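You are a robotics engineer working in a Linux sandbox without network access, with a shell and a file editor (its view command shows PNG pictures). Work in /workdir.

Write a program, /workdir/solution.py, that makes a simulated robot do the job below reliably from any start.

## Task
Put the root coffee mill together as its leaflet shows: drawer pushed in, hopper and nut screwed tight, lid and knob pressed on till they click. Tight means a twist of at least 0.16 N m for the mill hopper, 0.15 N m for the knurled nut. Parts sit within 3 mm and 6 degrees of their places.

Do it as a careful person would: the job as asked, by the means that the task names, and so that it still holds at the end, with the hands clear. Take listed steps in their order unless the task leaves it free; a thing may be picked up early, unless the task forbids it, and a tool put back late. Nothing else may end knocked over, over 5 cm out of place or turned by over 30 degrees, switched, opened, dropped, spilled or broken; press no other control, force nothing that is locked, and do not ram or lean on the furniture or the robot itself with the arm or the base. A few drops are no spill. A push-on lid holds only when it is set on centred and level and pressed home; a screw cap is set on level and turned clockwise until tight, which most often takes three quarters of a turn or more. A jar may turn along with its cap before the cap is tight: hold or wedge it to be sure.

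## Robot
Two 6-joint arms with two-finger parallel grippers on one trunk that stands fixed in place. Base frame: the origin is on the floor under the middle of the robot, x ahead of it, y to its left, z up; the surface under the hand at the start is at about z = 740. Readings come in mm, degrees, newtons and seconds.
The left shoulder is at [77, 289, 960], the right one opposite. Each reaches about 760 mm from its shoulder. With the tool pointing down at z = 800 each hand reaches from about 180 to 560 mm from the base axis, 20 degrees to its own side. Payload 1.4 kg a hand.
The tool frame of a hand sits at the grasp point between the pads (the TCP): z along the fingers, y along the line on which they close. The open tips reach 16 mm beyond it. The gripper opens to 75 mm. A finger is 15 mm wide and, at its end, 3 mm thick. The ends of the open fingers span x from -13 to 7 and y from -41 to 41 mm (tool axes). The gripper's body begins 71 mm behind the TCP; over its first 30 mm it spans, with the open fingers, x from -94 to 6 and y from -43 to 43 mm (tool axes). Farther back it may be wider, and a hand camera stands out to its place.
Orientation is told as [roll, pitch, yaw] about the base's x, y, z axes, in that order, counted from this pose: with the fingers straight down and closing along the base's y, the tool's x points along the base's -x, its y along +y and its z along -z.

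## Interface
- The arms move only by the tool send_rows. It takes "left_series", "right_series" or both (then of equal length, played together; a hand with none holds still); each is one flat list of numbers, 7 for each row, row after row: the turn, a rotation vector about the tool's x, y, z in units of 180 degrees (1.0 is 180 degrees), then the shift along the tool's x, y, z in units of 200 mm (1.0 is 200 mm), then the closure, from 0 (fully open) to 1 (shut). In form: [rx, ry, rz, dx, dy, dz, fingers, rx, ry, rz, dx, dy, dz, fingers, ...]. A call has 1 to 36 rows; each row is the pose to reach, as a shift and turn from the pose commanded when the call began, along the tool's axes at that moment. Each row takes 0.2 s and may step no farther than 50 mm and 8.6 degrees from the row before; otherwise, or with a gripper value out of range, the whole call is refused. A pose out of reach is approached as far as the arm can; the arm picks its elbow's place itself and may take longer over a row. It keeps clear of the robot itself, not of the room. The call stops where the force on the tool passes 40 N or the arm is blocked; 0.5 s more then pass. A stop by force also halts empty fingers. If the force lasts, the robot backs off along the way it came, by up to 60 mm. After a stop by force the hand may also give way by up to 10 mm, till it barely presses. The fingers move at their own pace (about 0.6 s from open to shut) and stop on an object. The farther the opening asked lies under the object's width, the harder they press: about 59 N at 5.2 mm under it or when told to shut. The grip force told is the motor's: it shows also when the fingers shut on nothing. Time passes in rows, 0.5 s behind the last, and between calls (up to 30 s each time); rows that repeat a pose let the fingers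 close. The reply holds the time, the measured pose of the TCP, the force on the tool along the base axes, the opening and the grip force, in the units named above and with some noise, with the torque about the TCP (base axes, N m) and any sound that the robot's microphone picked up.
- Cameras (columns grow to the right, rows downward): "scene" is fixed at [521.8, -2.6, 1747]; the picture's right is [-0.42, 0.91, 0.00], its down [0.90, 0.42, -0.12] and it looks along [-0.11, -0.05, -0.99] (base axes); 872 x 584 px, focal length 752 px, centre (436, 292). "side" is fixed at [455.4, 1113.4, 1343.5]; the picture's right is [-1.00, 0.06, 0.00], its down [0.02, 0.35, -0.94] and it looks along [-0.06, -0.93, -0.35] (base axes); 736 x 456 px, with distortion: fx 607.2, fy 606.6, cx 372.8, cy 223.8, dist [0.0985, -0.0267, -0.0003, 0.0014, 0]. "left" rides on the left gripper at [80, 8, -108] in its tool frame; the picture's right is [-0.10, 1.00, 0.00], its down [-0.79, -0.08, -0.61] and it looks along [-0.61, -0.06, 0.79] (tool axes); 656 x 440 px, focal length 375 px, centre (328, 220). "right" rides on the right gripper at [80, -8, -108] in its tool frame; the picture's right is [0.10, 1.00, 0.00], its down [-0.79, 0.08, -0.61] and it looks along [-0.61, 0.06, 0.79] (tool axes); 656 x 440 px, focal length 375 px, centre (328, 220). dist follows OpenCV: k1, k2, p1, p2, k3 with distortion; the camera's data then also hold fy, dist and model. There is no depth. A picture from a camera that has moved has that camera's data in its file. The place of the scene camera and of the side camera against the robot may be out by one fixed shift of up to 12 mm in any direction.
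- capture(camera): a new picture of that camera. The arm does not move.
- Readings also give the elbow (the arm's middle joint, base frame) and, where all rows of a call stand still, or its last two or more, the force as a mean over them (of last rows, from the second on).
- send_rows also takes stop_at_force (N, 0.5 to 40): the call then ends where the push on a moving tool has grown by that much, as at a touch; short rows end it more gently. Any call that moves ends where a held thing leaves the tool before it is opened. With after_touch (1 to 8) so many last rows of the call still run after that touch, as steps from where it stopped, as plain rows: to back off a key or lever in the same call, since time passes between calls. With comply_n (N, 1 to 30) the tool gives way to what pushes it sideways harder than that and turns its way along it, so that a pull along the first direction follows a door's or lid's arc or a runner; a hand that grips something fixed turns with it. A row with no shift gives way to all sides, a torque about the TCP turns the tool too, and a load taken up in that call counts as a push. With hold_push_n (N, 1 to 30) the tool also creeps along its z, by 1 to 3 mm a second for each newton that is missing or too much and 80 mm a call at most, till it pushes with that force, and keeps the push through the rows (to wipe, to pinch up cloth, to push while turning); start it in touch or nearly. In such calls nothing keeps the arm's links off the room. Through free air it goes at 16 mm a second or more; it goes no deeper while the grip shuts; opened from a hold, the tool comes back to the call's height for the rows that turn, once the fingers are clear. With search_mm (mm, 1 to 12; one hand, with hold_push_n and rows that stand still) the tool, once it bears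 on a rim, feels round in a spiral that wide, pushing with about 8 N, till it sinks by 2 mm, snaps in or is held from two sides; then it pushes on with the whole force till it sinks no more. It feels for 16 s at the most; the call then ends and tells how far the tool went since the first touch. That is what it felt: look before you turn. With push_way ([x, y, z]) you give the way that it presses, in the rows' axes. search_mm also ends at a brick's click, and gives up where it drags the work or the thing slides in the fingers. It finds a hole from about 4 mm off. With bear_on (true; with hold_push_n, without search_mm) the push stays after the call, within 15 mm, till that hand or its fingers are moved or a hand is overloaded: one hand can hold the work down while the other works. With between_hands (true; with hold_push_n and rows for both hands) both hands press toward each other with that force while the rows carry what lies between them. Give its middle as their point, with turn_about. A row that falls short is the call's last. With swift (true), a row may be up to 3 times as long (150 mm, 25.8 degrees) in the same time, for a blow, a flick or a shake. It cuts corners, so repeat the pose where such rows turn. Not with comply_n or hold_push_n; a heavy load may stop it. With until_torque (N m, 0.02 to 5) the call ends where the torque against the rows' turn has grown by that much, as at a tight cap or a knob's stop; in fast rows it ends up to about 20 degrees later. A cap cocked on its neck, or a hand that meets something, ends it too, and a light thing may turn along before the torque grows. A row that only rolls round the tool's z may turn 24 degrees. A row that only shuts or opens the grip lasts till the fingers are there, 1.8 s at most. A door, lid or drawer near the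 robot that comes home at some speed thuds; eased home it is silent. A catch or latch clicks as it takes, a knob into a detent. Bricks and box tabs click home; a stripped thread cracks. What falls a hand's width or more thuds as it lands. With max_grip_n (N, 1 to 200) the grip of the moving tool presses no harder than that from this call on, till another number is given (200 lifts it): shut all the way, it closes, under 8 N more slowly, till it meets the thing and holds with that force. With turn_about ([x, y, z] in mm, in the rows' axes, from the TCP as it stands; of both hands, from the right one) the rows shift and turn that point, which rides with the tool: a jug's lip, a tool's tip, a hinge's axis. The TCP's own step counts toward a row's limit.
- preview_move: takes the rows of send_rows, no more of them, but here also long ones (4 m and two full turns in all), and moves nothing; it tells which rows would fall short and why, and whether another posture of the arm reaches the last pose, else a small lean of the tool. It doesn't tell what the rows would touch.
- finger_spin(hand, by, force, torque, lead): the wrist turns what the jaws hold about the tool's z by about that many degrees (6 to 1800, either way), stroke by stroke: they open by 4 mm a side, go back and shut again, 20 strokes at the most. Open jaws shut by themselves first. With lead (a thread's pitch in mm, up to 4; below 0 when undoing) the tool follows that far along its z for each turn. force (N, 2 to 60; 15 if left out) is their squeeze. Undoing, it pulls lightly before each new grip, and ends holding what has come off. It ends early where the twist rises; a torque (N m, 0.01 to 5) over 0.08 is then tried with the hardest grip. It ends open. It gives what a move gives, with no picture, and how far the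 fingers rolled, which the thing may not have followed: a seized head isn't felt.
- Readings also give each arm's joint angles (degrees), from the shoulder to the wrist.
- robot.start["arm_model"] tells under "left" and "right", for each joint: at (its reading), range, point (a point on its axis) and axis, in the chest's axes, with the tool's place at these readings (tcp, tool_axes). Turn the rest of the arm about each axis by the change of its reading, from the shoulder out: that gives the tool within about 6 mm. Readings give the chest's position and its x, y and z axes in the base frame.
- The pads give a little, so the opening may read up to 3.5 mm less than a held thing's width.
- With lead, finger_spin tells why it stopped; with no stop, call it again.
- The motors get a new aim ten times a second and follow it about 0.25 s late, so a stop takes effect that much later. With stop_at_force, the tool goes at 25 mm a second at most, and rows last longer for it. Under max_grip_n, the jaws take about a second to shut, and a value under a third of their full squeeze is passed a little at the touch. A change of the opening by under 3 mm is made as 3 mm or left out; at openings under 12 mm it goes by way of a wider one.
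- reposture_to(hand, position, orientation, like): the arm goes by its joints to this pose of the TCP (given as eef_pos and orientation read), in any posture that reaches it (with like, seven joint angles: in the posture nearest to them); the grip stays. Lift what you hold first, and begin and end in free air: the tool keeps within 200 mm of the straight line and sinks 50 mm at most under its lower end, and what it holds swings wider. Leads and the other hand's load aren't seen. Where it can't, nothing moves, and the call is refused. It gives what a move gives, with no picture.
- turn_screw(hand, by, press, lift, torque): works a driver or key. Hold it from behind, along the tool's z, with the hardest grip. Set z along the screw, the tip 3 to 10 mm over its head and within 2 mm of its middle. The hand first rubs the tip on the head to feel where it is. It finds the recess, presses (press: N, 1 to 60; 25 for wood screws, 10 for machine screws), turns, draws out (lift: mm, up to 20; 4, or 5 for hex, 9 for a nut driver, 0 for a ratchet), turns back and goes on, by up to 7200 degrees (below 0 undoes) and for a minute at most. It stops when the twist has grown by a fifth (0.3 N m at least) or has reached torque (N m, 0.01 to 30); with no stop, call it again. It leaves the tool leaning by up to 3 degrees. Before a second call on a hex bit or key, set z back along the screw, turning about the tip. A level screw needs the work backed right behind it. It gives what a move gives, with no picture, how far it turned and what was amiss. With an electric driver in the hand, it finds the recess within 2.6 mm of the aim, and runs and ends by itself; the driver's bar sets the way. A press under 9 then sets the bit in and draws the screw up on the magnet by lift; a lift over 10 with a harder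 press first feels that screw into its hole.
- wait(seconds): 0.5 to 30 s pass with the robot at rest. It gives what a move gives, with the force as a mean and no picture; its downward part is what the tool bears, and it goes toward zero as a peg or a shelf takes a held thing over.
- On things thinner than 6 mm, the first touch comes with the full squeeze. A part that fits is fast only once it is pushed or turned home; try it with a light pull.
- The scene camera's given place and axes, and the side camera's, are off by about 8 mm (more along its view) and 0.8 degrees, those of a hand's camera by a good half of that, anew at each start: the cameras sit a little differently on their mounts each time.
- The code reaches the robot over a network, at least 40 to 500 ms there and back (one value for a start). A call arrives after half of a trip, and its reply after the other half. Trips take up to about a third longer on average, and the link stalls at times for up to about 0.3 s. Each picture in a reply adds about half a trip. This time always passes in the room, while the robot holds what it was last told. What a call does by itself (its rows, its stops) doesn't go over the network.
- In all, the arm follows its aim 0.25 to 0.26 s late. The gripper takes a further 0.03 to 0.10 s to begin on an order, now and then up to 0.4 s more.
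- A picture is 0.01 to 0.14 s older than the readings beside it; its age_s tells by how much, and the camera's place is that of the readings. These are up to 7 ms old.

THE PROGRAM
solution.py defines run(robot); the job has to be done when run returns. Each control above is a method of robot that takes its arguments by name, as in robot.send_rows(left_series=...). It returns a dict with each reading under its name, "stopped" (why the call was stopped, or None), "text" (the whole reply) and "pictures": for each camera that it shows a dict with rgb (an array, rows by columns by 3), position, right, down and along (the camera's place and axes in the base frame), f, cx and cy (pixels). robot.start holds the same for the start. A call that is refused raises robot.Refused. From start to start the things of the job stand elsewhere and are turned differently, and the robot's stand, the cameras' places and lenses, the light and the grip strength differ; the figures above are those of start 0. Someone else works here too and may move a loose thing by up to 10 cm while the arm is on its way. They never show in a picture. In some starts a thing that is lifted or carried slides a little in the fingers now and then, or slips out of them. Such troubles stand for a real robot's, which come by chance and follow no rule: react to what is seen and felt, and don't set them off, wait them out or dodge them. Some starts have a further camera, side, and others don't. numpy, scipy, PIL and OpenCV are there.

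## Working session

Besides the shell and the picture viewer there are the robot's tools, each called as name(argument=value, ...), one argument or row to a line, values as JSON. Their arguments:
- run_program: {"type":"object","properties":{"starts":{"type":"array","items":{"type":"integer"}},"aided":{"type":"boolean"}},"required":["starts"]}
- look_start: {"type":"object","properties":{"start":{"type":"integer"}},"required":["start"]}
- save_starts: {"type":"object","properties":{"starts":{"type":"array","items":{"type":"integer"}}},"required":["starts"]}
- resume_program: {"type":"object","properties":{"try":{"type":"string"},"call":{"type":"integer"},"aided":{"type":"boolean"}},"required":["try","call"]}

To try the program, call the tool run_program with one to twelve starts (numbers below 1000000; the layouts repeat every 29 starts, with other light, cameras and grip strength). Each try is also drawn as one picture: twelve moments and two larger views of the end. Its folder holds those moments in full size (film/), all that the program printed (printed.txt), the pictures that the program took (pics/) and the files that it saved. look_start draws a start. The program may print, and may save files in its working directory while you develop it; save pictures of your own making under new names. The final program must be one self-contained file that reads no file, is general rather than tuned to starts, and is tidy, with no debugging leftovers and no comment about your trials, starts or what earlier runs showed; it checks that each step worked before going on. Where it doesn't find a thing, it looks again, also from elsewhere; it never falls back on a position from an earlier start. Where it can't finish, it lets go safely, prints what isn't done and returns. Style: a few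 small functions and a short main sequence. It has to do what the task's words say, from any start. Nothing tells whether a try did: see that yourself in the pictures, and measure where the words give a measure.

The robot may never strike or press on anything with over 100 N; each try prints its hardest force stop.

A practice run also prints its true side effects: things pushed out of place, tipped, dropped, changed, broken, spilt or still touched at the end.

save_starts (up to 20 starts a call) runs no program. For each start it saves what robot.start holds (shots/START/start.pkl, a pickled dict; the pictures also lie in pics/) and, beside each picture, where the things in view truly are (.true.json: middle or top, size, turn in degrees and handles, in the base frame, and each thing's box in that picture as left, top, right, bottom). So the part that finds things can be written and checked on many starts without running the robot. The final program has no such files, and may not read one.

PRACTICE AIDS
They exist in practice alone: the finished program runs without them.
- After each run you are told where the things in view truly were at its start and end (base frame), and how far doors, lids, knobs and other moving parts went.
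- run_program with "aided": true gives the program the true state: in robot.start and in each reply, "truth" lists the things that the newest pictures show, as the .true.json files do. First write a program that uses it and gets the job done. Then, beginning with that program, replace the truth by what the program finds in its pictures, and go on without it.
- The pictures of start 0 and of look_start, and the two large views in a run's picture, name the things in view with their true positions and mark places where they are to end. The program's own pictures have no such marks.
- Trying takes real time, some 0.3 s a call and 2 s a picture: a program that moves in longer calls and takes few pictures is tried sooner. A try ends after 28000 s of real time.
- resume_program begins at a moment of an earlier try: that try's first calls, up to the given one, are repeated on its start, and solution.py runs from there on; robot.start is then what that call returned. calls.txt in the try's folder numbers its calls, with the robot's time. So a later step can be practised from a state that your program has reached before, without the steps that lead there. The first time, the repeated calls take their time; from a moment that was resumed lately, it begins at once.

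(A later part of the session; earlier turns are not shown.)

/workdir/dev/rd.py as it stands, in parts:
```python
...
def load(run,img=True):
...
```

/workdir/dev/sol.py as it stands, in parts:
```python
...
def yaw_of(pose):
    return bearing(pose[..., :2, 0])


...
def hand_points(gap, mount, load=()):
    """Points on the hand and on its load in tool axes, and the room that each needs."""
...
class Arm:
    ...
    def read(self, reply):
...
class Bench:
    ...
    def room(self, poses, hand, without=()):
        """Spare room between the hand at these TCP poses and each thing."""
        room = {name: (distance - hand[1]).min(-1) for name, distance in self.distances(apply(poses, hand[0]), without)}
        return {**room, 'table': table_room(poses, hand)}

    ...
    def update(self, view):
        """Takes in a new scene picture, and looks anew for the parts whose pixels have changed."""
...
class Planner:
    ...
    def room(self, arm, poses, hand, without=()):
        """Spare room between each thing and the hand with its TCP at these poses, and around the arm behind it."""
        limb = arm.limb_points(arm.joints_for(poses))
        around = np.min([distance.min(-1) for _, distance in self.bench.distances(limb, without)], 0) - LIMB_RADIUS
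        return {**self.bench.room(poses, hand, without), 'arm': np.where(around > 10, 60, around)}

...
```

```bash
cd /workdir; for s in 41 7 56 63 64 61 83; do echo "== $s"; awk '/STEP slide_in/,/STEP set_on spindle/' runs/045_start$s/dbg.txt | awk '/leave drawer/,0' | grep -v "fit mill\|DOUBT" | cut -c1-170 | head -40; done
```

```text
== 41
[72] t=248 leave drawer
[75]   follow r 6 miss [ 1.  -0.1  2.1] 
[77]   follow r 113 miss [-0.2 -0.   0. ] 
[80]   follow l 117 miss [0.3 0.7 2. ] 
[82]   follow l 20 miss [ 2.6 -5.7 12.9] contact
[85]   follow l 13 miss [18.8  8.9 12.8] 
[86]   follow l 48 miss [-10.9  -4.1  -9.4] 
[86] t=304 check drawer
[87]   fit drawer s=0.48 n=222 d=[-10.    0.3   0.2   0.1   0.   -1. ]
[87]    SEEN drawer [28.4 -0.1 11.2] [-0.  0.] yaw -0.6
[88]   follow l 19 miss [-1.9 -1.  -2.9] 
[89]   fit drawer s=0.51 n=231 d=[-0.6 -0.   0.5 -0.  -0.  -0.8]
[89]    SEEN drawer [28.9 -0.2 11.3] [-0.  0.] yaw -1.1
[90]   follow l 46 miss [-0.7 -0.  -0.8] 
[91]   fit drawer s=0.60 n=214 d=[-0.3  0.4  0.5  0.  -0.  -0.4]
[91]    SEEN drawer [29.1 -0.4 11.5] [-0. -0.] yaw -1.4
[91] TROUBLE the drawer is not home
[91] t=316 recover
[93]   follow l 6 miss [-1.1 -0.4 -1.1] 
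[93] t=323 survey
[95]   follow l 111 miss [-1.  -1.6  1.7] 
[99]   follow l 115 miss [ 0.8 -1.4  5.9] 
[101]   follow l 12 miss [-3.1 -2.  -1.8] contact
[104]   follow l 12 miss [-1.5 -1.2 -4.2] 
[105]   follow l 47 miss [-0.6 -0.7 -2.5] 
[105] t=367 check drawer
[106]   fit drawer s=0.59 n=187 d=[ 0.2 -0.9  0.5 -0.1 -0.   0.3]
[106]    SEEN drawer [18.9  0.3 11.3] [-0. -0.] yaw 0.3
[106] t=367 STEP set_on spindle
== 7
[41] t=136 leave drawer
[44]   follow r 6 miss [ 2.5 -1.1  4.6] 
[46]   follow r 107 miss [-1.3 -1.   2.4] 
[49]   follow l 112 miss [ 6.8  0.8 10.4] 
[51]   follow l 17 miss [-2.5  5.  24.8] contact
[54]   follow l 11 miss [-1.9 -0.7 -3.9] 
[55]   follow l 42 miss [-2.6  0.7 -4.9] 
[55] t=185 check drawer
[56]   fit drawer s=0.58 n=175 d=[-1.9  3.2  1.4 -0.  -0.1 -0. ]
[56]    SEEN drawer [22.3 -0.2 11.4] [ 0. -0.] yaw -0.1
[57]   follow l 10 miss [-0.4 -1.3 -1.1] 
[58]   fit drawer s=0.56 n=176 d=[ 0.3  0.5  1.3 -0.1 -0.1  0.1]
[58]    SEEN drawer [22.4 -0.4 11.7] [ 0. -0.] yaw -0.1
[59]   follow l 30 miss [ 0.3 -0.2  0.4] 
[60]   fit drawer s=0.68 n=198 d=[ 0.   0.4  1.1  0.1  0.  -0.1]
[60]    SEEN drawer [22.6 -0.5 11.9] [ 0. -0.] yaw -0.1
[60] TROUBLE the drawer is not home
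[60] t=195 recover
[62]   follow l 6 miss [ 0.2 -1.5  0.6] 
[62] t=202 survey
[64]   follow l 118 miss [-0.6 -0.3  5. ] 
[68]   follow l 112 miss [ 2.5 -0.5  4.2] 
[70]   follow l 8 miss [-5.8  0.8 -3.4] contact
[73]   follow l 10 miss [-0.1 -1.6 -1.1] 
[74]   follow l 42 miss [-0.2 -0.3  0.8] 
[74] t=242 check drawer
[75]   fit drawer s=0.50 n=175 d=[ 0.6  0.3  0.9 -0.  -0.   0.1]
[75]    SEEN drawer [18.7 -0.1 11.3] [ 0. -0.] yaw -0.0
[75] t=242 STEP set_on spindle
== 56
[53] t=173 leave drawer
[56]   follow r 6 miss [ 1.7 -0.6  3.6] 
[58]   follow r 12 miss [-1.6 -0.4 -1.5] 
[60]   follow r 5 miss [-1.  22.7  6.4] contact
[63]   follow r 4 miss [-0.4  0.7  1.8] 
[64]   follow r 21 miss [ 0.  -0.9  0.1] 
[64] t=204 check drawer
[65]   fit drawer s=0.37 n=129 d=[ 4.7 -4.   0.4  0.  -0.1 -0.2]
[65]    SEEN drawer [13.1 -0.1 11.3] [ 0. -0.] yaw -0.1
[66]   follow r 23 miss [0.2 0.2 0.1] 
[67]   fit drawer s=0.74 n=42 d=[ 2.6 -2.6 -0.  -0.   0.   0.1]
[67]    SEEN drawer [ 9.5 -0.1 11.3] [ 0. -0.] yaw -0.1
[68]   follow r 14 miss [ 0.7 -0.9  1.6] 
[69]   fit drawer s=0.00 n=0 d=[ 0.  0.  0. -0.  0. -0.]
[69]    SEEN drawer None
[69] TROUBLE the drawer is not home
[69] t=213 recover
[71]   follow r 6 miss [ 0.2 -0.6 -0.7] 
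[71] t=219 survey
[73]   follow r 102 miss [ 1.4  0.7 -0.1] 
[77]   follow r 108 miss [ 4.   1.8 11.3] 
[79]   follow r 1 miss [ 2.3  7.5 10.7] contact
[82]   follow r 2 miss [  7.1 -14.2   9.5] 
[83]   follow r 37 miss [ -5.1   7.4 -15.9] 
[83] t=259 check drawer
[84]   fit drawer s=0.30 n=114 d=[ 3.9 -0.8  2.1  0.2 -0.2 -0.5]
[84]    SEEN drawer None
[85]   follow r 48 miss [-1.6  0.1 -3.9] 
[86]   fit drawer s=0.60 n=274 d=[-12.3  11.7   0.5   0.1   0.1   1.8]
[86]    SEEN drawer [35.3  0.2 11.3] [-0. -0.] yaw 1.4
[87]   follow r 36 miss [-0.2  0.8 -0. ] 
[88]   fit drawer s=0.54 n=333 d=[ 0.1 -0.  -0.2 -0.1  0.   0.2]
[88]    SEEN drawer [35.2  0.1 11.3] [ 0. -0.] yaw 1.5
[88] TROUBLE the drawer is not home
[88] t=270 recover
[90]   follow r 6 miss [ 0.2 -0.  -0.6] 
[90] t=276 survey
[92]   follow r 99 miss [ 0.9 -1.7  1.4] 
[96]   follow r 112 miss [2.2 1.  1.8] 
[98]   follow r 4 miss [1.6 3.4 3. ] contact
== 63
[65] t=216 leave drawer
[68]   follow l 5 miss [2.7 0.4 4.6] 
[70]   follow l 117 miss [ 0.3 -0.1 -1.1] 
[73]   follow r 110 miss [ 2.1 -2.4  1.8] 
[75]   follow r 5 miss [-0.4 20.2  6.8] contact
[78]   follow r 3 miss [1.2 0.6 2.9] 
[79]   follow r 42 miss [-1.4 -0.3 -1. ] 
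[79] t=268 check drawer
[80]   fit drawer s=0.50 n=244 d=[-10.2   9.9   0.4   0.    0.    1.1]
[80]    SEEN drawer [32.4  0.1 11.3] [0. 0.] yaw 0.8
[81]   follow r 31 miss [1.3 1.3 0. ] 
[82]   fit drawer s=0.57 n=265 d=[-0.8  0.7  0.3  0.1  0.1  0.9]
[82]    SEEN drawer [33.3  0.1 11.3] [-0. -0.] yaw 1.4
[83]   follow r 15 miss [ 0.2 -0.3 -0.1] 
[84]   fit drawer s=0.51 n=284 d=[-0.1 -0.2 -0.3 -0.1 -0.  -0.3]
[84]    SEEN drawer [33.3  0.2 11.3] [-0. -0.] yaw 1.2
[84] TROUBLE the drawer is not home
[84] t=279 recover
[86]   follow r 6 miss [-1.7 -0.6 -2.6] 
[86] t=285 survey
[88]   follow r 99 miss [ 0.3 -0.1  1.4] 
[92]   follow r 108 miss [-1.2  0.2 -1. ] 
[94]   follow r 3 miss [2.6 3.  5.2] contact
[97]   follow r 3 miss [ 0.8 -0.2  1.3] 
[98]   follow r 42 miss [2.1 0.9 1.8] 
[98] t=326 check drawer
[99]   fit drawer s=0.54 n=134 d=[ 0.  -0.7  0.3  0.1  0.1  0.2]
[99]    SEEN drawer [18.2  0.1 11.2] [-0. -0.] yaw 0.2
[99] t=326 STEP set_on spindle
== 64
[58] t=198 leave drawer
[61]   follow r 5 miss [ 0.5 -0.2  1.8] 
[63]   follow r 92 miss [ 0.7 -0.9  0.9] 
[65]   follow r 6 miss [ 1.  17.4  8.8] contact
[68]   follow r 2 miss [0.8 0.5 0.8] 
[69]   follow r 20 miss [-0.7  0.   0.5] 
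[69] t=233 check drawer
[70]   fit drawer s=0.54 n=258 d=[-8.9  9.4  0.5  0.2  0.1 -0.1]
[70]    SEEN drawer [31.5 -0.2 11.3] [ 0. -0.] yaw -0.1
[71]   follow r 14 miss [ 0.3 -1.2  0.9] 
[72]   fit drawer s=0.44 n=251 d=[0.1 0.5 0.2 0.1 0.1 0.4]
[72]    SEEN drawer [31.6 -0.3 11.3] [ 0. -0.] yaw 0.2
[73]   follow r 14 miss [-0.3 -0.4 -1.4] 
[74]   fit drawer s=0.44 n=240 d=[ 0.5 -0.1  0.  -0.1 -0.1 -0.3]
[74]    SEEN drawer [31.2 -0.3 11.4] [ 0. -0.] yaw -0.1
[74] TROUBLE the drawer is not home
[74] t=243 recover
[76]   follow r 6 miss [-0.4 -0.7  1.9] 
[76] t=249 survey
[78]   follow r 104 miss [0.2 0.5 1. ] 
[82]   follow r 112 miss [ 2.5 -0.5  4.1] 
[84]   follow r 3 miss [1.4 3.  1.8] contact
[87]   follow r 3 miss [ 0.   0.4 -2.3] 
[88]   follow r 67 miss [-0.1  0.9 -0.1] 
[88] t=290 check drawer
[89]   fit drawer s=0.61 n=196 d=[ 0.3  0.1  0.  -0.  -0.  -0.1]
[89]    SEEN drawer [18.9 -0.  11.2] [0. 0.] yaw -0.1
[89] t=290 STEP set_on spindle
== 61
[54] t=195 leave drawer
[57]   follow l 5 miss [1.6 0.1 1.5] 
[59]   follow l 24 miss [1.  0.2 2.6] 
[61]   follow l 16 miss [-4.9 -0.6 -3.6] contact
[64]   follow l 9 miss [ 2.9 -0.2  2.8] 
[65]   follow l 50 miss [-0.  -0.4  2.8] 
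[65] t=226 check drawer
[66]   fit drawer s=0.54 n=174 d=[-0.  -0.4  1.  -0.1 -0.  -0.1]
[66]    SEEN drawer [18.6  0.1 11.4] [-0. -0.] yaw 0.0
[66] t=226 STEP set_on spindle
== 83
[92] t=314 leave drawer
[95]   follow r 6 miss [ 0.5 -0.5  1.8] 
[97]   follow r 11 miss [-0.8  0.8 -1.1] 
[99]   follow r 6 miss [1.6 2.5 4.2] contact
[102]   follow r 3 miss [ 0.2 -0.9  0.8] 
[103]   follow r 20 miss [ 0.4 -0.7  0.8] 
[103] t=345 check drawer
[104]   fit drawer s=0.67 n=206 d=[0.3 0.2 0.  0.1 0.  0. ]
[104]    SEEN drawer [19.  -0.1 11.2] [ 0. -0.] yaw 0.0
[104] t=345 STEP set_on spindle
```

```bash
cd /workdir; export OMP_NUM_THREADS=1; cat dev/rd.py; cat > /tmp/t.py <<'EOF'
import sys; sys.path.insert(0,'/workdir/dev'); import ck,rd,cv2,numpy as np
np.set_printoptions(precision=1,suppress=True,linewidth=190)
for rn,side,ns in (('045_start63','right',range(73,79)),('045_start63','right',range(92,98)),('045_start64','right',range(63,69)),('045_start56','right',range(58,64)),('045_start83','right',range(97,103)),('045_start7','left',range(49,55)),('045_start41','left',range(80,86))):
    G,h=ck.get(rn,'1'); globals().update(G); b=h.bench; a=h.arms[side=='right']
    L=rd.load('/workdir/runs/'+rn,False); print(rn)
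    for n in ns:
        o=L[n][2]
        if L[n][0]=='capture': continue
        a.read(o); T=inv(b.mill)@a.pose
        print(n,'q',a.q.round(),'tcp',T[:3,3],'z',T[:3,2].round(2),'F',b.mill[:3,:3].T@o[side+'_contact_force'],'gap',a.gap,o['stopped'],o.get('heard'),'leant' in o['text'])
EOF
python3 /tmp/t.py
```

```text
import pickle,cv2,numpy as np,glob
np.set_printoptions(precision=2,suppress=True,linewidth=170)
def load(run,img=True):
    p=glob.glob(f'/workdir/runs/{run:03d}_*')[0] if isinstance(run,int) else run
    f=open(p+'/log.pkl','rb'); L=[]
    while True:
        try: n,kw,o=pickle.load(f)
        except EOFError: break
        for c,pc in o.get('pictures',{}).items():
            if img: pc['rgb']=np.ascontiguousarray(cv2.imdecode(np.frombuffer(pc['rgb'],np.uint8),1)[...,::-1])
        L.append((n,kw,o))
    return L
def sheet(ims,cols,path='/tmp/a.png',scale=1,bgr=False):
    h=max(i.shape[0] for i in ims); w=max(i.shape[1] for i in ims)
    rows=(len(ims)+cols-1)//cols; S=np.zeros((h*rows,w*cols,3),np.uint8)
    for k,i in enumerate(ims): S[k//cols*h:k//cols*h+i.shape[0],k%cols*w:k%cols*w+i.shape[1]]=i
    if scale!=1: S=cv2.resize(S,None,fx=scale,fy=scale,interpolation=cv2.INTER_AREA if scale<1 else cv2.INTER_CUBIC)
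    cv2.imwrite(path,S if bgr else S[...,::-1])
045_start63
73 q [ 35.  52.  75.  44.  -1. -11.] tcp [127.5   3.2  34.7] z [-0.  -0.1 -1. ] F [-0.8 -0.9 -0.5] gap 30.1 None None False
75 q [ 32.  54.  71.  47.   3. -14.] tcp [106.4   0.7  39.3] z [ 0.1 -0.1 -1. ] F [5.4 2.3 1.9] gap 29.8 None None False
76 q [ 31.  54.  71.  47.   2. -15.] tcp [102.5   2.   39.5] z [ 0.1 -0.1 -1. ] F [9.9 1.7 2.5] gap 29.1 None None False
77 q [ 31.  54.  71.  47.   3. -14.] tcp [105.5   0.9  39.6] z [ 0.1 -0.1 -1. ] F [4.5 1.1 0.9] gap 29.8 None None False
78 q [ 33.  53.  73.  46.  -1. -12.] tcp [114.    3.7  35.4] z [ 0.  -0.1 -1. ] F [ 0.1 -1.2 -0.5] gap 30.1 None None False
045_start63
92 q [ 34.  58.  65.  54.  -2. -12.] tcp [115.2   6.8  31.2] z [ 0.  0. -1.] F [-0.1  2.9 -2.2] gap 30.1 None None False
94 q [ 31.  59.  61.  56.  -1. -15.] tcp [88.1  2.3 38.1] z [ 0. -0. -1.] F [-0.3 -4.2  0.7] gap 30.1 None None False
95 q [ 31.  59.  61.  56.  -2. -15.] tcp [84.6  3.4 38.2] z [-0. -0. -1.] F [ 5.9 -0.9 -1.1] gap 29.4 None None False
96 q [ 31.  60.  61.  56.  -1. -15.] tcp [88.3  2.2 38.2] z [ 0. -0. -1.] F [-1.2 -5.9  0.9] gap 30.1 None None False
97 q [ 34.  58.  64.  54.  -2. -12.] tcp [112.4   4.8  34.2] z [ 0. -0. -1.] F [-0.1  0.6 -0.9] gap 30.1 None None False
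045_start64
63 q [40. 56. 70. 53.  2. -3.] tcp [135.6   6.7  33.5] z [-0.  0. -1.] F [-0.4 -4.  -0.9] gap 30.4 None None False
65 q [36. 56. 67. 54.  6. -8.] tcp [103.6   2.5  40.8] z [ 0. -0. -1.] F [ 2.6 -2.1  1.7] gap 30.1 None None False
66 q [35. 56. 67. 54.  5. -8.] tcp [100.2   3.1  40.8] z [ 0. -0. -1.] F [8.9 0.4 1.9] gap 29.8 None None False
67 q [36. 56. 67. 54.  5. -8.] tcp [102.8   2.5  40.7] z [ 0. -0. -1.] F [4.5 3.5 1.6] gap 30.1 None None False
68 q [38. 56. 69. 52.  3. -6.] tcp [114.    5.3  32.8] z [-0.  0. -1.] F [-0.5 -4.7 -0.8] gap 30.4 None None False
045_start56
58 q [39. 48. 86. 48.  1. -7.] tcp [130.9   8.1  31.6] z [-0.  0. -1.] F [-0.1  0.2 -1.7] gap 30.0 None None False
60 q [ 34.  49.  83.  50.   5. -12.] tcp [109.1   2.6  39. ] z [ 0.1 -0.  -1. ] F [ 4.1 -1.8  2.2] gap 29.2 None None False
61 q [ 34.  49.  83.  50.   5. -12.] tcp [106.2   2.5  38.9] z [ 0.1 -0.  -1. ] F [10.2  2.   1.4] gap 28.9 None None False
62 q [ 34.  49.  83.  50.   5. -12.] tcp [108.4   2.6  39.1] z [ 0.1 -0.  -1. ] F [6.3 2.2 0.9] gap 29.2 None None False
63 q [ 37.  48.  85.  48.   1. -10.] tcp [114.4   6.   34.4] z [-0.  0. -1.] F [0.4 1.4 0. ] gap 30.0 None None False
045_start83
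97 q [39. 46. 89. 44.  1. -1.] tcp [132.    6.4  32.1] z [-0.  0. -1.] F [-0.1 -2.3 -1.4] gap 29.8 None None False
99 q [33. 46. 87. 45.  2. -7.] tcp [88.5  3.7 37. ] z [ 0. -0. -1.] F [ 0.2 -3.3  1.5] gap 29.8 None None False
100 q [33. 46. 87. 45.  2. -7.] tcp [85.4  4.  36.9] z [ 0. -0. -1.] F [ 6.4 -0.6 -0.7] gap 29.3 None None False
101 q [33. 46. 87. 45.  2. -7.] tcp [88.6  3.9 37. ] z [ 0. -0. -1.] F [0.8 2.6 0.2] gap 29.8 None None False
102 q [37. 46. 89. 44.  1. -3.] tcp [112.5   5.6  33.5] z [-0. -0. -1.] F [ 1.   2.4 -0.3] gap 29.8 None None False
045_start7
49 q [-37.  48.  90.   1.  -5.   3.] tcp [102.5  -2.5  46.8] z [-0.7 -0.  -0.7] F [-0.1 -0.4  1. ] gap 29.8 None None False
51 q [-37.  55.  71.  14.  -5.   3.] tcp [64.8 -2.9 59. ] z [-0.6  0.  -0.8] F [12.8 -0.5  9.6] gap 29.8 None None False
52 q [-37.  55.  71.  14.  -5.   3.] tcp [63.3 -3.  60.3] z [-0.7  0.  -0.8] F [13.2 -2.2  9. ] gap 29.8 None None False
53 q [-37.  55.  71.  14.  -5.   3.] tcp [64.6 -3.1 58.8] z [-0.6  0.  -0.8] F [ 8.3 -1.3 10.6] gap 29.8 None None False
54 q [-37.  53.  83.   5.  -6.   3.] tcp [90.5  2.9 30.5] z [-0.6  0.  -0.8] F [-0.7 -0.  -0.2] gap 29.9 None None False
045_start41
80 q [-43.  55.  71.  56.  -1.  50.] tcp [131.   -7.1  34.6] z [ 0.  0. -1.] F [ 1.  -0.8  0. ] gap 30.0 None None False
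82 q [-40.  64.  50.  67.  -0.  53.] tcp [87.7  2.6 46.3] z [-0.  0. -1.] F [-2.8  4.3  3.7] gap 30.0 None None False
83 q [-40.  65.  49.  66.   1.  53.] tcp [77.8  2.4 47.9] z [-0.1  0.  -1. ] F [7.4 0.3 2.5] gap 29.4 None None False
84 q [-40.  64.  50.  66.   1.  53.] tcp [81.2  2.7 47.8] z [-0.  0. -1.] F [-2.5  3.2  3.8] gap 30.0 None None False
85 q [-41.  58.  62.  58.   2.  52.] tcp [93.1  2.1 46.1] z [-0.1  0.  -1. ] F [-5.7  2.5  2.6] gap 30.4 None None False
```

```bash
cd /workdir; grep -n "STEP\|CARRY\|TROUBLE\|EXAM\|INSPECT\|EVENT" runs/045_start20/dbg.txt | grep -v "torque\|heard" | cut -c1-220; echo; awk '/STEP slide_in/,/STEP set_on spindle/' runs/045_start76/dbg.txt | grep -v "fit mill\|DOUBT" | cut -c1-190 | sed -n 1,200p | grep -v "  fit \|follow" | head -90
```

```text
30:[17] t=68 STEP slide_in drawer
31:[17] CARRY knob right pitch 8 8 cost 3.0 tip 11 ('aside', array([ 359.1, -149.3]), 0)
51:[32] CARRY drawer left pitch 30 30 cost 1.8 tip 10 SEAT
65:[41] CARRY drawer left pitch 30 30 cost 1.8 tip 10 SEAT
73:[43]    INSPECT drawer False
115:[52]    EXAM drawer True [546.5 130.1 757.8] -> [545.4 134.4 757.8] tilt 0
116:[52] CARRY drawer left pitch 30 30 cost 2.0 tip 10 SEAT
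182:[96] t=327 STEP set_on spindle
183:[96] CARRY spindle right pitch 15 15 cost 0.5 tip 55 SEAT
242:[125] t=428 STEP set_on burr
243:[125] CARRY burr right pitch 15 15 cost 1.8 tip 7 SEAT
259:[136] EVENT {'stopped': 'stopped in row 8 (right hand): the held thing left the tool; the commanded pose is now the measured one'}
260:[136] TROUBLE the right arm did not arrive: stopped in row 8 (right hand): the held thing left the tool; the commanded pose is now the measured one
298:[147]    EXAM burr True [ 346.7 -353.9  748. ] -> [ 346.2 -352.9  748. ] tilt 0
299:[147] CARRY burr right pitch 15 15 cost 1.8 tip 7 SEAT
358:[179] t=574 STEP screw_hopper hopper
359:[179] CARRY hopper right pitch 45 45 cost 4.1 tip 22 SEAT
474:[270] t=844 STEP press_on lid
475:[270] CARRY lid right pitch 15 15 cost 1.5 tip 10 SEAT
550:[314] t=979 STEP set_on spacer
551:[314] CARRY spacer right pitch -35 -35 cost 15.0 tip 2 ('aside', array([ 335.1, -101.3]), 0)
572:[330] CARRY spacer right pitch 23 23 cost 0.8 tip 2 SEAT
639:[366] t=1122 STEP set_crank crank
701:[372] CARRY crank right pitch 23 23 cost 1.3 tip 1 SEAT
978:[509] EVENT {'stopped': 'stopped in row 14 (right hand): the force on the tool passed its limit at 40 N (the readings are from after th'}
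979:[509] TROUBLE the right arm did not arrive: stopped in row 14 (right hand): the force on the tool passed its limit at 40 N (the readings are from after the stop); the commanded pose is now the measured one
1092:[536]    EXAM crank True [386.7  89.5 752.8] -> [384.6  91.1 752.8] tilt 0
1093:[536] CARRY crank right pitch 23 23 cost 1.2 tip 1 SEAT
1157:[573] t=1730 STEP screw_nut nut
1158:[573] CARRY nut right pitch 48 48 cost 10.7 tip 4 ('aside', array([455.1,  18.7]), 0)
1170:[580] TROUBLE a pose is out of reach of the right arm
1172:[582] EVENT {'stopped': 'stopped in row 15 (right hand): the force on the tool passed its limit at 40 N (the readings are from after th'}
1173:[582] TROUBLE the right arm did not arrive: stopped in row 15 (right hand): the force on the tool passed its limit at 40 N (the readings are from after the stop); the commanded pose is now the measured one
1174:[583] EVENT {'stopped': 'stopped in row 8 (right hand): the force on the tool passed its limit at 40 N (the readings are from after the'}
1175:[584] EVENT {'stopped': 'stopped in row 14 (right hand): the force on the tool passed its limit at 40 N (the readings are from after th'}
1176:[584] TROUBLE the right arm did not arrive: stopped in row 14 (right hand): the force on the tool passed its limit at 40 N (the readings are from after the stop); the commanded pose is now the measured one
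1182:[590] CARRY nut right pitch 48 48 cost 13.8 tip 4 ('aside', array([455.1,  -5.3]), 0)
1200:[603] TROUBLE the right hand is held up
1206:[608] CARRY nut right pitch 48 48 cost 12.9 tip 4 ('aside', array([455.1,  -5.3]), 0)
1229:[627] CARRY nut right pitch 23 23 cost 0.9 tip 4 SEAT
1438:[811] t=2472 STEP press_knob knob
1463:[825] CARRY knob right pitch 15 15 cost 0.4 tip 11 SEAT
1541:[869] t=2653 STEP aim_crank crank
1549:[871] t=2662 STEP let_go hands

[16] t=68 STEP slide_in drawer
[16] CARRY drawer left pitch 33 33 cost 7.2 tip 16 ('aside', array([ 340.1, -201.2]), 0)
[21] t=94 descend
[29] t=119 take
[31] t=125 put_down
[37] CARRY burr right pitch 18 18 cost 5.7 tip 7 ('aside', array([484.,  -9.]), 0)
[42] t=175 descend
[46] CARRY burr right pitch 13 13 cost 4.9 tip 7 ('aside', array([ 412., -417.]), 0)
[48] t=196 survey
[51]    INSPECT burr False
[51] t=207 survey
[58]    EXAM burr True [499.3  -2.6 748. ] -> [500.5  -5.8 748. ] tilt 0
[58] CARRY drawer right pitch 0 0 cost 2.1 tip 10 SEAT
[60] t=242 descend
[66] t=260 take
[72]    AT [109.1  -1.1  13.8] [-0.2  0. ] yaw -0.0 gap 56.9 lag [-0.  0.  0.  0. -0. -0.]
[74]    AT [99.8  1.5 12.4] [0.3 0.2] yaw -0.2 gap 56.9 lag [ 0.  -0.  -0.  -0.1  0.1 -0.1]
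[76]    AT [99.7 -0.5 13.7] [0.1 0. ] yaw 0.1 gap 56.9 lag [ 0.  -0.   0.2 -0.2  0.   0.1]
[78]    AT [91.9 -2.  13.7] [-0.  -0.6] yaw 0.7 gap 56.9 lag [-0.6  0.1  0.2 -0.4 -0.8 -0.1]
[79]    AT [92.  -2.1 13.7] [-0.  -0.7] yaw 0.7 gap 56.9 lag [-0.6  0.1  0.2 -0.4 -0.8 -0.1]
[81]    AT [99.2  1.5 11.9] [0.  0.1] yaw 0.1 gap 56.9 lag [ 0.  -0.1 -0.1  0.1  0.1  0.1]
[83]    AT [91.9 -1.8 12.7] [-0.2 -0.5] yaw 0.5 gap 56.9 lag [-0.7  0.   0.2 -0.1 -0.8 -0.2]
[84]    AT [91.9 -1.9 12.8] [-0.2 -0.6] yaw 0.6 gap 56.9 lag [-0.7  0.   0.2 -0.1 -0.8 -0.2]
[86]    AT [101.4   1.3  12.3] [-0.1 -0.2] yaw 0.1 gap 56.9 lag [-0.1 -0.1  0.1 -0.  -0.2  0. ]
[88]    AT [99.8  3.1 12.3] [0.2 0. ] yaw -0.1 gap 56.9 lag [-0.   0.  -0.2  0.   0.1 -0.1]
[90]    AT [100.    1.9  12.5] [-0. -0.] yaw -0.1 gap 56.9 lag [ 0.  -0.   0.  -0.  -0.1 -0. ]
[92]    AT [92.6  0.1 11.8] [-0.1 -0.8] yaw 0.5 gap 56.9 lag [-0.7  0.  -0.  -0.  -0.9 -0.2]
[93]    AT [92.6  0.1 11.7] [-0.1 -0.8] yaw 0.5 gap 56.9 lag [-0.7  0.  -0.  -0.  -0.9 -0.2]
[95]    AT [99.9  1.9 12.4] [-0.  -0.2] yaw -0.0 gap 56.9 lag [ 0.1 -0.1 -0.   0.1 -0.1  0.1]
[97]    AT [92.7  0.9 12.8] [ 0.  -0.8] yaw 0.5 gap 56.9 lag [-0.8  0.1 -0.1 -0.1 -0.8 -0.3]
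[98]    AT [92.7  0.9 12.8] [ 0.  -0.8] yaw 0.5 gap 56.9 lag [-0.8  0.1 -0.1 -0.1 -0.8 -0.3]
[100]    AT [100.7   1.9  12.3] [ 0.1 -0.1] yaw 0.1 gap 56.9 lag [-0.  -0.1 -0.1  0.  -0.1  0. ]
[102]    AT [92.6 -0.  14.8] [-0. -1.] yaw 0.5 gap 56.9 lag [-0.7  0.3  0.1 -0.4 -0.8 -0.2]
[103]    AT [92.6 -0.  14.8] [ 0.  -0.9] yaw 0.5 gap 56.9 lag [-0.7  0.3  0.1 -0.4 -0.8 -0.2]
[105]    AT [99.9  2.7 12.7] [0.1 0. ] yaw 0.0 gap 56.9 lag [-0.   0.1 -0.2 -0.1  0.1  0.1]
[107]    AT [99.7  0.5 13.3] [-0.3  0. ] yaw 0.0 gap 56.9 lag [ 0.   0.1 -0.   0.1 -0.   0.1]
[109]    AT [92.7 -0.  12.1] [ 0.1 -1. ] yaw 0.6 gap 56.9 lag [-0.7 -0.   0.2 -0.4 -1.  -0.1]
[110]    AT [92.7 -0.  12. ] [ 0.1 -0.9] yaw 0.6 gap 56.9 lag [-0.7 -0.   0.2 -0.4 -1.  -0.1]
[112]    AT [100.1   1.4  13.2] [ 0.1 -0.2] yaw -0.1 gap 56.9 lag [ 0.  -0.1  0.2 -0.2 -0.1 -0.1]
[114]    AT [92.4  0.2 13.5] [ 0.  -0.7] yaw 0.5 gap 56.9 lag [-0.7  0.1  0.1 -0.4 -0.8 -0.3]
[115]    AT [92.4  0.2 13.5] [ 0.  -0.5] yaw 0.5 gap 56.9 lag [-0.7  0.1  0.1 -0.4 -0.8 -0.3]
[117]    AT [99.7  0.3 13.6] [-0.1  0.1] yaw -0.0 gap 56.9 lag [-0.1 -0.   0.2 -0.   0.2 -0. ]
[119]    AT [92.4 -0.  11.9] [ 0.  -0.6] yaw 0.5 gap 56.9 lag [-0.8  0.  -0.  -0.1 -0.8 -0.3]
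[120]    AT [92.4 -0.  12. ] [ 0.  -0.7] yaw 0.5 gap 56.9 lag [-0.8  0.  -0.  -0.1 -0.8 -0.3]
[122]    AT [100.2   2.   12.2] [ 0.1 -0. ] yaw 0.1 gap 56.9 lag [-0.  -0.1 -0.1  0.   0.1  0. ]
[124]    AT [92.5 -0.9 13.2] [-0.2 -0.8] yaw 0.5 gap 56.9 lag [-0.7  0.1  0.  -0.1 -1.  -0.2]
[125]    AT [92.5 -0.9 13.2] [-0.3 -0.6] yaw 0.5 gap 56.9 lag [-0.7  0.1  0.  -0.1 -1.  -0.2]
[127]    AT [100.4   2.8  11.9] [ 0.1 -0.2] yaw -0.1 gap 56.9 lag [ 0.  -0.  -0.2  0.2 -0.1 -0.1]
[129]    AT [92.4 -0.2 14.3] [-0.1 -0.7] yaw 0.4 gap 56.9 lag [-0.7  0.2  0.2 -0.4 -0.8 -0.3]
[129] TROUBLE the drawer does not go in
[129] t=406 recover
[131] t=415 put_down
[137] t=439 survey
[140] t=448 survey
```

```bash
cd /workdir; awk '/STEP slide_in/,/STEP set_on spindle/' runs/045_start76/dbg.txt | awk '/^\[129\] TROUBLE/,0' | grep -v "fit mill\|DOUBT" | cut -c1-190 | grep -v "  fit " | head -70; grep -A3 "^\[119\]\|^\[72\]" runs/045_start76/dbg.txt | head -20; rm -f /tmp/a.png; OMP_NUM_THREADS=1 python3 dev/ov.py 045_start76 119:120 2>&1 | tail -3; sed -n 1,12p dev/ov.py
```

```text
[129] TROUBLE the drawer does not go in
[129] t=406 recover
[130]   follow r 2 miss [-1.1  0.2 -0.8] 
[131]   follow r 4 miss [-0.3 -0.2  0.7] 
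[131] t=415 put_down
[133]   follow r 153 miss [-0.3 -0.4 -0.5] 
[134]   follow r 3 miss [2.  0.4 2.4] contact
[137]   follow r 4 miss [1.9 0.3 1.9] 
[137] t=439 survey
[139]   follow r 85 miss [ 0.7  0.4 -0.6] 
[140] t=448 survey
[144]   follow r 92 miss [ 0.8 -0.8  0.7] 
[146]   follow r 54 miss [ 0.1 -0.2  0.2] 
[147]    EXAM drawer True [ 338.1 -203.1  757.8] -> [ 343.4 -197.9  757.8] tilt 0
[147] CARRY drawer right pitch 0 0 cost 4.2 tip 10 SEAT
[148]   follow r 27 miss [ 1.3 -0.2  0.1] 
[149] t=483 descend
[151]   follow r 54 miss [-1.5  0.1 -1.5] 
[153]   follow r 4 miss [-0.1 -0.6 -0.3] 
[155]   follow r 0 miss [ 0.6 -0.2  0.4] 
[155] t=501 take
[157]   follow r 4 miss [-0.5 -0.6 -0.7] 
[160]   follow r 151 miss [0.7 0.5 0.3] 
[161]    AT [108.5  -0.8  13.1] [-0.1 -0. ] yaw -0.0 gap 56.9 lag [ 0.  0.  0. -0. -0.  0.]
[162]   follow r 1 miss [-0.7  0.8  0.1] 
[163]    AT [100.9   0.6  13.1] [-0.  -0.1] yaw -0.1 gap 56.9 lag [-0.   0.1 -0.1  0.1 -0.  -0.1]
[164]   follow r 2 miss [-0.3  7.3  0.2] contact
[165]    AT [91.7 -1.  12.8] [-0.  -0.6] yaw 0.6 gap 56.9 lag [-0.7  0.2 -0.2 -0.1 -0.7 -0. ]
[166]    AT [91.6 -1.  12.8] [-0.  -0.5] yaw 0.6 gap 56.9 lag [-0.7  0.2 -0.2 -0.1 -0.7 -0. ]
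[167]   follow r 1 miss [-0.8  0.1 -1.4] 
[168]    AT [100.3   1.4  11.6] [ 0.1 -0.2] yaw -0.0 gap 56.9 lag [ 0.  -0.1 -0.1  0.1 -0.1 -0. ]
[169]   follow r 2 miss [2.2 1.5 1.4] contact
[170]    AT [85.1 -3.8 15.2] [-0.7  0.3] yaw 0.9 gap 56.9 lag [-0.2  0.3 -0.2  0.5  0.1  0.3]
[171]   follow r 4 miss [3.2 1.9 3.8] contact
[172]   (wide) 0.46 0.50 [ 1.2 -1.3  1.2 -2.8 -2.8 -0.1]
[172]    AT [49.5  0.9 11.3] [-0.1 -1.3] yaw 0.0 gap 56.9 lag [-0.2  0.3  0.3  0.1  0.   0.1]
[172] t=546 leave drawer
[175]   follow r 5 miss [ 2.  -0.7  4. ] 
[177]   follow r 107 miss [-0.3 -0.   2.2] 
[180]   follow l 117 miss [1.6 0.5 3.2] 
[182] EVENT {'stopped': 'stopped in row 11 (left hand): the force on the tool passed its limit at 40 N (the readings are from after the'}
[182] TROUBLE the left arm did not arrive: stopped in row 11 (left hand): the force on the tool passed its limit at 40 N (the readings are from after the stop); the commanded pose is now the
[182] t=582 recover
[185]   follow l 11 miss [1.1 0.7 1. ] 
[185] t=592 survey
[187]   follow l 117 miss [-1.8 -0.2  7. ] 
[191]   follow r 108 miss [0.9 0.5 1.3] 
[193]   follow r 5 miss [1.2 2.1 2.1] contact
[196]   follow r 3 miss [ 0.8  0.6 -0.2] 
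[197]   follow r 31 miss [0.2 0.1 0.3] 
[197] t=636 check drawer
[198]    SEEN drawer [18.4 -0.1 11.3] [ 0. -0.] yaw 0.1
[198] t=636 STEP set_on spindle
[72]   fit mill s=0.00 n=0 d=[0. 0. 0. 0. 0. 0.]
[72]   fit drawer s=0.70 n=364 d=[-0.1  0.1 -0.1 -0.1  0.4 -0.4]
[72]    AT [109.1  -1.1  13.8] [-0.2  0. ] yaw -0.0 gap 56.9 lag [-0.  0.  0.  0. -0. -0.]
[73]   follow r 1 miss [-1.3 -0.3 -0.6] 
[74]   fit mill s=0.00 n=0 d=[0. 0. 0. 0. 0. 0.]
[74]   fit drawer s=0.67 n=366 d=[-0.1  0.1 -0.1 -0.1  0.3 -0.4]
--
[119]   fit mill s=0.80 n=16 d=[-0.2  0.1  0.   0.   0.  -0. ]
[119]   fit drawer s=0.69 n=367 d=[ 0.2 -0.2  0.5 -0.8 -0.4 -0.4]
[119]    AT [92.4 -0.  11.9] [ 0.  -0.6] yaw 0.5 gap 56.9 lag [-0.8  0.  -0.  -0.1 -0.8 -0.3]
[120]   fit mill s=0.81 n=16 d=[-0. -0. -0. -0.  0. -0.]
[120]   fit drawer s=0.68 n=367 d=[ 0.2 -0.2  0.5 -0.8 -0.4 -0.3]
[120]    AT [92.4 -0.  12. ] [ 0.  -0.7] yaw 0.5 gap 56.9 lag [-0.8  0.  -0.  -0.1 -0.8 -0.3]
"""ov.py RUN n1 n2 .. | all | name : overlays of the fits; -z zoom crops"""
import sys,pickle,glob,cv2,numpy as np; sys.path.insert(0,'/workdir/dev'); import rd
def fits(p):
    f=open(p+'/fits.pkl','rb'); F=[]
    while True:
        try: F.append(pickle.load(f))
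        except EOFError: return F
if __name__=='__main__':
    a=sys.argv[1:]; opt={x[1]:x[2:] for x in a if x[0]=='-'}; a=[x for x in a if x[0]!='-']
    p=sorted(glob.glob(f'/workdir/runs/{a[0]}*'))[0]; L=rd.load(p,False); F=fits(p); ims=[]
    ns=[]
    for x in a[1:]:
```

```bash
cd /workdir; export OMP_NUM_THREADS=1; cat > dev/tr.py <<'EOF'
"""tr.py RUN TAG side a:b ... : arm states in the mill's frame with the room around the hand"""
import sys; sys.path.insert(0,'/workdir/dev'); import ck,rd,cv2,numpy as np
np.set_printoptions(precision=0,suppress=True,linewidth=220)
rn,tag,side=sys.argv[1:4]; G,h=ck.get(rn,tag); globals().update(G); b=h.bench; a=h.arms[side=='right']; L=rd.load('/workdir/runs/'+rn,False)
print('mill',b.mill[:3,3],yaw_of(b.mill).round(),'errors',a.errors.round(1))
for x in sys.argv[4:]:
  for n in range(int(x.split(':')[0]),int(x.split(':')[-1])+1):
    o=L[n][2]
    if L[n][0]=='capture': continue
    a.read(o); T=a.pose; r={k:int(v[0]) for k,v in h.planner.room(a,T[None],hand_points(a.gap,a.mount)).items() if v[0]<10}
    print(n,'q',a.q,'tcp',T[:3,3],'inmill',(inv(b.mill)@T)[:3,3],'pitch',round(np.degrees(np.arctan2(-T[2,0],-T[2,2]))),'F',np.array(o[side+'_contact_force']),'gap',round(a.gap),r,(o['stopped'] or '')[:20],o.get('heard') or '','leant'*('leant' in o['text']))
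EOF
python3 dev/tr.py 045_start76 1 left 180:185; python3 dev/tr.py 045_start20 7 right 575:590 596:604 612:620; python3 dev/tr.py 045_start20 6 right 500:512
```

```text
mill [ 524. -161.  740.] 135.0 errors [  0.   0.  -0.  -2.   0.  -2. -18. -15.  -0.]
180 q [-42.  47.  97.  -7.  -3.   4.] tcp [445. -83. 775.] inmill [111.   1.  35.] pitch 45 F [0. 0. 0.] gap 30 {}   
182 q [-42.  54.  84.  -2.  -2.   4.] tcp [ 475. -109.  776.] inmill [72. -2. 36.] pitch 46 F [ 4. -4. -2.] gap 30 {'drawer': 3, 'mill': 3} stopped in row 11 (l  
183 q [-42.  54.  84.  -2.  -2.   4.] tcp [ 474. -109.  777.] inmill [72. -2. 37.] pitch 46 F [ 3. -3. -1.] gap 44 {'drawer': 3, 'mill': 3}   
184 q [-42.  53.  84.  -2.  -2.   4.] tcp [ 474. -109.  778.] inmill [72. -2. 38.] pitch 46 F [ 2. -2. -2.] gap 44 {'drawer': 3, 'mill': 4}   
185 q [-42.  46.  81.   9.  -3.   4.] tcp [ 476. -109.  848.] inmill [ 71.  -2. 108.] pitch 46 F [-2.  1. -1.] gap 44 {}   
mill [ 495. -109.  740.] 135.0 errors [ 0. -0.  1.  4. -2.  2. 16.  3. -2.]
576 q [ 17.  63.  47.  33.  13. -18.] tcp [ 643. -101.  825.] inmill [ -98. -110.   85.] pitch 34 F [ 2.  0. -2.] gap 39 {}   
577 q [ 19.  76.  27.  27.  14. -13.] tcp [697. -48. 821.] inmill [ -99. -186.   81.] pitch 47 F [12.  4. -3.] gap 39 {'mill': 7}   
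579 q [ 19.  79.  29.  20.  14. -13.] tcp [707. -44. 797.] inmill [-104. -196.   57.] pitch 49 F [-1.  0. -0.] gap 39 {'mill': 8}   
581 q [ 19.  79.  29.  20.  14. -13.] tcp [707. -44. 797.] inmill [-104. -196.   57.] pitch 49 F [-2.  0.  0.] gap 53 {'mill': 8}   
582 q [ 19.  79.  29.  28.  14. -13.] tcp [681. -56. 776.] inmill [ -94. -169.   36.] pitch 41 F [13.  4. -3.] gap 53 {'mill': -1} stopped in row 15 (r  
583 q [ 19.  81.  28.  30.  14. -13.] tcp [673. -59. 756.] inmill [ -90. -161.   16.] pitch 39 F [13.  4. -3.] gap 53 {'mill': -5} stopped in row 8 (ri  
584 q [ 19.  81.  28.  32.  14. -14.] tcp [667. -64. 760.] inmill [ -90. -154.   20.] pitch 37 F [-9. -2. -0.] gap 53 {'mill': -3} stopped in row 14 (r  
585 q [ 19.  80.  28.  31.  15. -14.] tcp [668. -62. 761.] inmill [ -89. -156.   21.] pitch 38 F [12.  5. -0.] gap 67 {'mill': -3}   
586 q [ 19.  80.  29.  31.  14. -14.] tcp [668. -64. 760.] inmill [ -90. -155.   20.] pitch 37 F [11.  3. -1.] gap 67 {'mill': -3}   
587 q [ 19.  71.  28.  37.  15. -14.] tcp [671. -62. 846.] inmill [ -91. -157.  106.] pitch 41 F [-11.  -4.   0.] gap 67 {}   
588 q [-73. -11.  93.  82.  -3.   1.] tcp [ 128. -503. 1067.] inmill [-19. 538. 327.] pitch 13 F [ 2. -2.  4.] gap 67 {}   
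589 q [-72. -10.  93.  81.  -3.   2.] tcp [ 130. -507. 1061.] inmill [-23. 539. 321.] pitch 12 F [-1.  1.  0.] gap 67 {}   
597 q [ 23.  74.  42.  13. -10.  26.] tcp [692. -45. 774.] inmill [ -94. -185.   34.] pitch 46 F [-0. -0. -1.] gap 39 {'nut': 7, 'mill': 2}   
599 q [ 23.  76.  40.  11. -10.  26.] tcp [702. -44. 774.] inmill [-100. -193.   34.] pitch 48 F [ 2.  2. -1.] gap 39 {'nut': 5}   
601 q [ 23.  77.  40.  10. -11.  26.] tcp [704. -43. 771.] inmill [-100. -195.   31.] pitch 49 F [-5. -2.  1.] gap 39 {'nut': 2}   
602 q [ 23.  78.  38.  12. -11.  25.] tcp [702. -43. 763.] inmill [ -99. -193.   23.] pitch 48 F [13.  4. -2.] gap 39 {'nut': 1, 'mill': 8, 'table': 8}   
603 q [ 23.  77.  39.  11. -10.  26.] tcp [707. -40. 780.] inmill [-101. -199.   40.] pitch 50 F [4. 2. 1.] gap 39 {'nut': 7}   
604 q [ 23.  77.  40.  11. -11.  26.] tcp [703. -41. 773.] inmill [ -99. -195.   33.] pitch 49 F [6. 3. 1.] gap 53 {'nut': 7}   
612 q [ 16.  55.  50.  42.  12. -19.] tcp [ 616. -120.  878.] inmill [-93. -78. 138.] pitch 31 F [ 1. -0. -1.] gap 39 {}   
613 q [ 20.  75.  40.  13.  15. -28.] tcp [700. -43. 780.] inmill [ -98. -192.   40.] pitch 48 F [ 4.  1. -1.] gap 39 {}   
615 q [ 20.  77.  40.  11.  15. -29.] tcp [704. -42. 774.] inmill [-100. -195.   34.] pitch 49 F [3. 1. 0.] gap 39 {'nut': 8}   
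617 q [ 20.  77.  42.  10.  15. -29.] tcp [699. -45. 762.] inmill [ -98. -190.   22.] pitch 48 F [-4. -2.  1.] gap 39 {'nut': 3}   
618 q [ 20.  77.  41.  10.  15. -29.] tcp [700. -43. 762.] inmill [ -98. -192.   22.] pitch 48 F [12.  4. -0.] gap 39 {'nut': 3, 'table': 9}   
619 q [ 20.  77.  41.   9.  15. -29.] tcp [701. -43. 763.] inmill [ -98. -192.   23.] pitch 48 F [1. 0. 1.] gap 24 {'nut': 0, 'table': 9}   
620 q [ 20.  74.  42.  13.  15. -29.] tcp [695. -45. 779.] inmill [ -96. -187.   39.] pitch 47 F [-9. -2.  0.] gap 23 {'nut': 9}   
mill [ 495. -109.  740.] 135.0 errors [ 1. -0.  1.  3. -3.  2. 17.  3. -1.]
501 q [ 19.  26.  89.  34.  23. -36.] tcp [ 493. -109.  913.] inmill [  1.   1. 173.] pitch 33 F [-14. -12.  19.] gap 19 {'spindle': 2, 'spacer': 4}   
503 q [ 19.  26.  89.  34.  24. -36.] tcp [ 494. -109.  915.] inmill [  1.   1. 175.] pitch 34 F [-14. -13.  11.] gap 19 {'spindle': 2, 'spacer': 6}   
505 q [ 21.  21.  98.  22.  15. -17.] tcp [ 491. -109.  914.] inmill [  3.   3. 174.] pitch 36 F [-13. -13.  14.] gap 19 {'spindle': 2, 'spacer': 5}   
507 q [ 21.  20. 101.  20.  14. -16.] tcp [ 491. -109.  912.] inmill [  4.   2. 172.] pitch 37 F [-10. -11.  14.] gap 19 {'spindle': 1, 'spacer': 3}   
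509 q [ 17.  12. 124. -13.  23. -13.] tcp [ 487. -113.  906.] inmill [  3.   8. 166.] pitch 56 F [-0. -2.  2.] gap 19 {'spindle': 0, 'lid': 8, 'spacer': 0} stopped in row 14 (r  
510 q [ 17.  12. 124. -14.  23. -13.] tcp [ 487. -113.  906.] inmill [  3.   9. 166.] pitch 56 F [-5. -2.  2.] gap 19 {'spindle': 0, 'lid': 8, 'spacer': 0}   
511 q [ 18.   8. 118.  -2.  22. -13.] tcp [ 485. -111.  944.] inmill [  6.   9. 204.] pitch 55 F [ 0.  0. -1.] gap 19 {}   
512 q [ 38.  34. 118. -31.  12.  -7.] tcp [455.  32. 816.] inmill [128. -72.  76.] pitch 55 F [ 1.  2. -1.] gap 19 {}   
```

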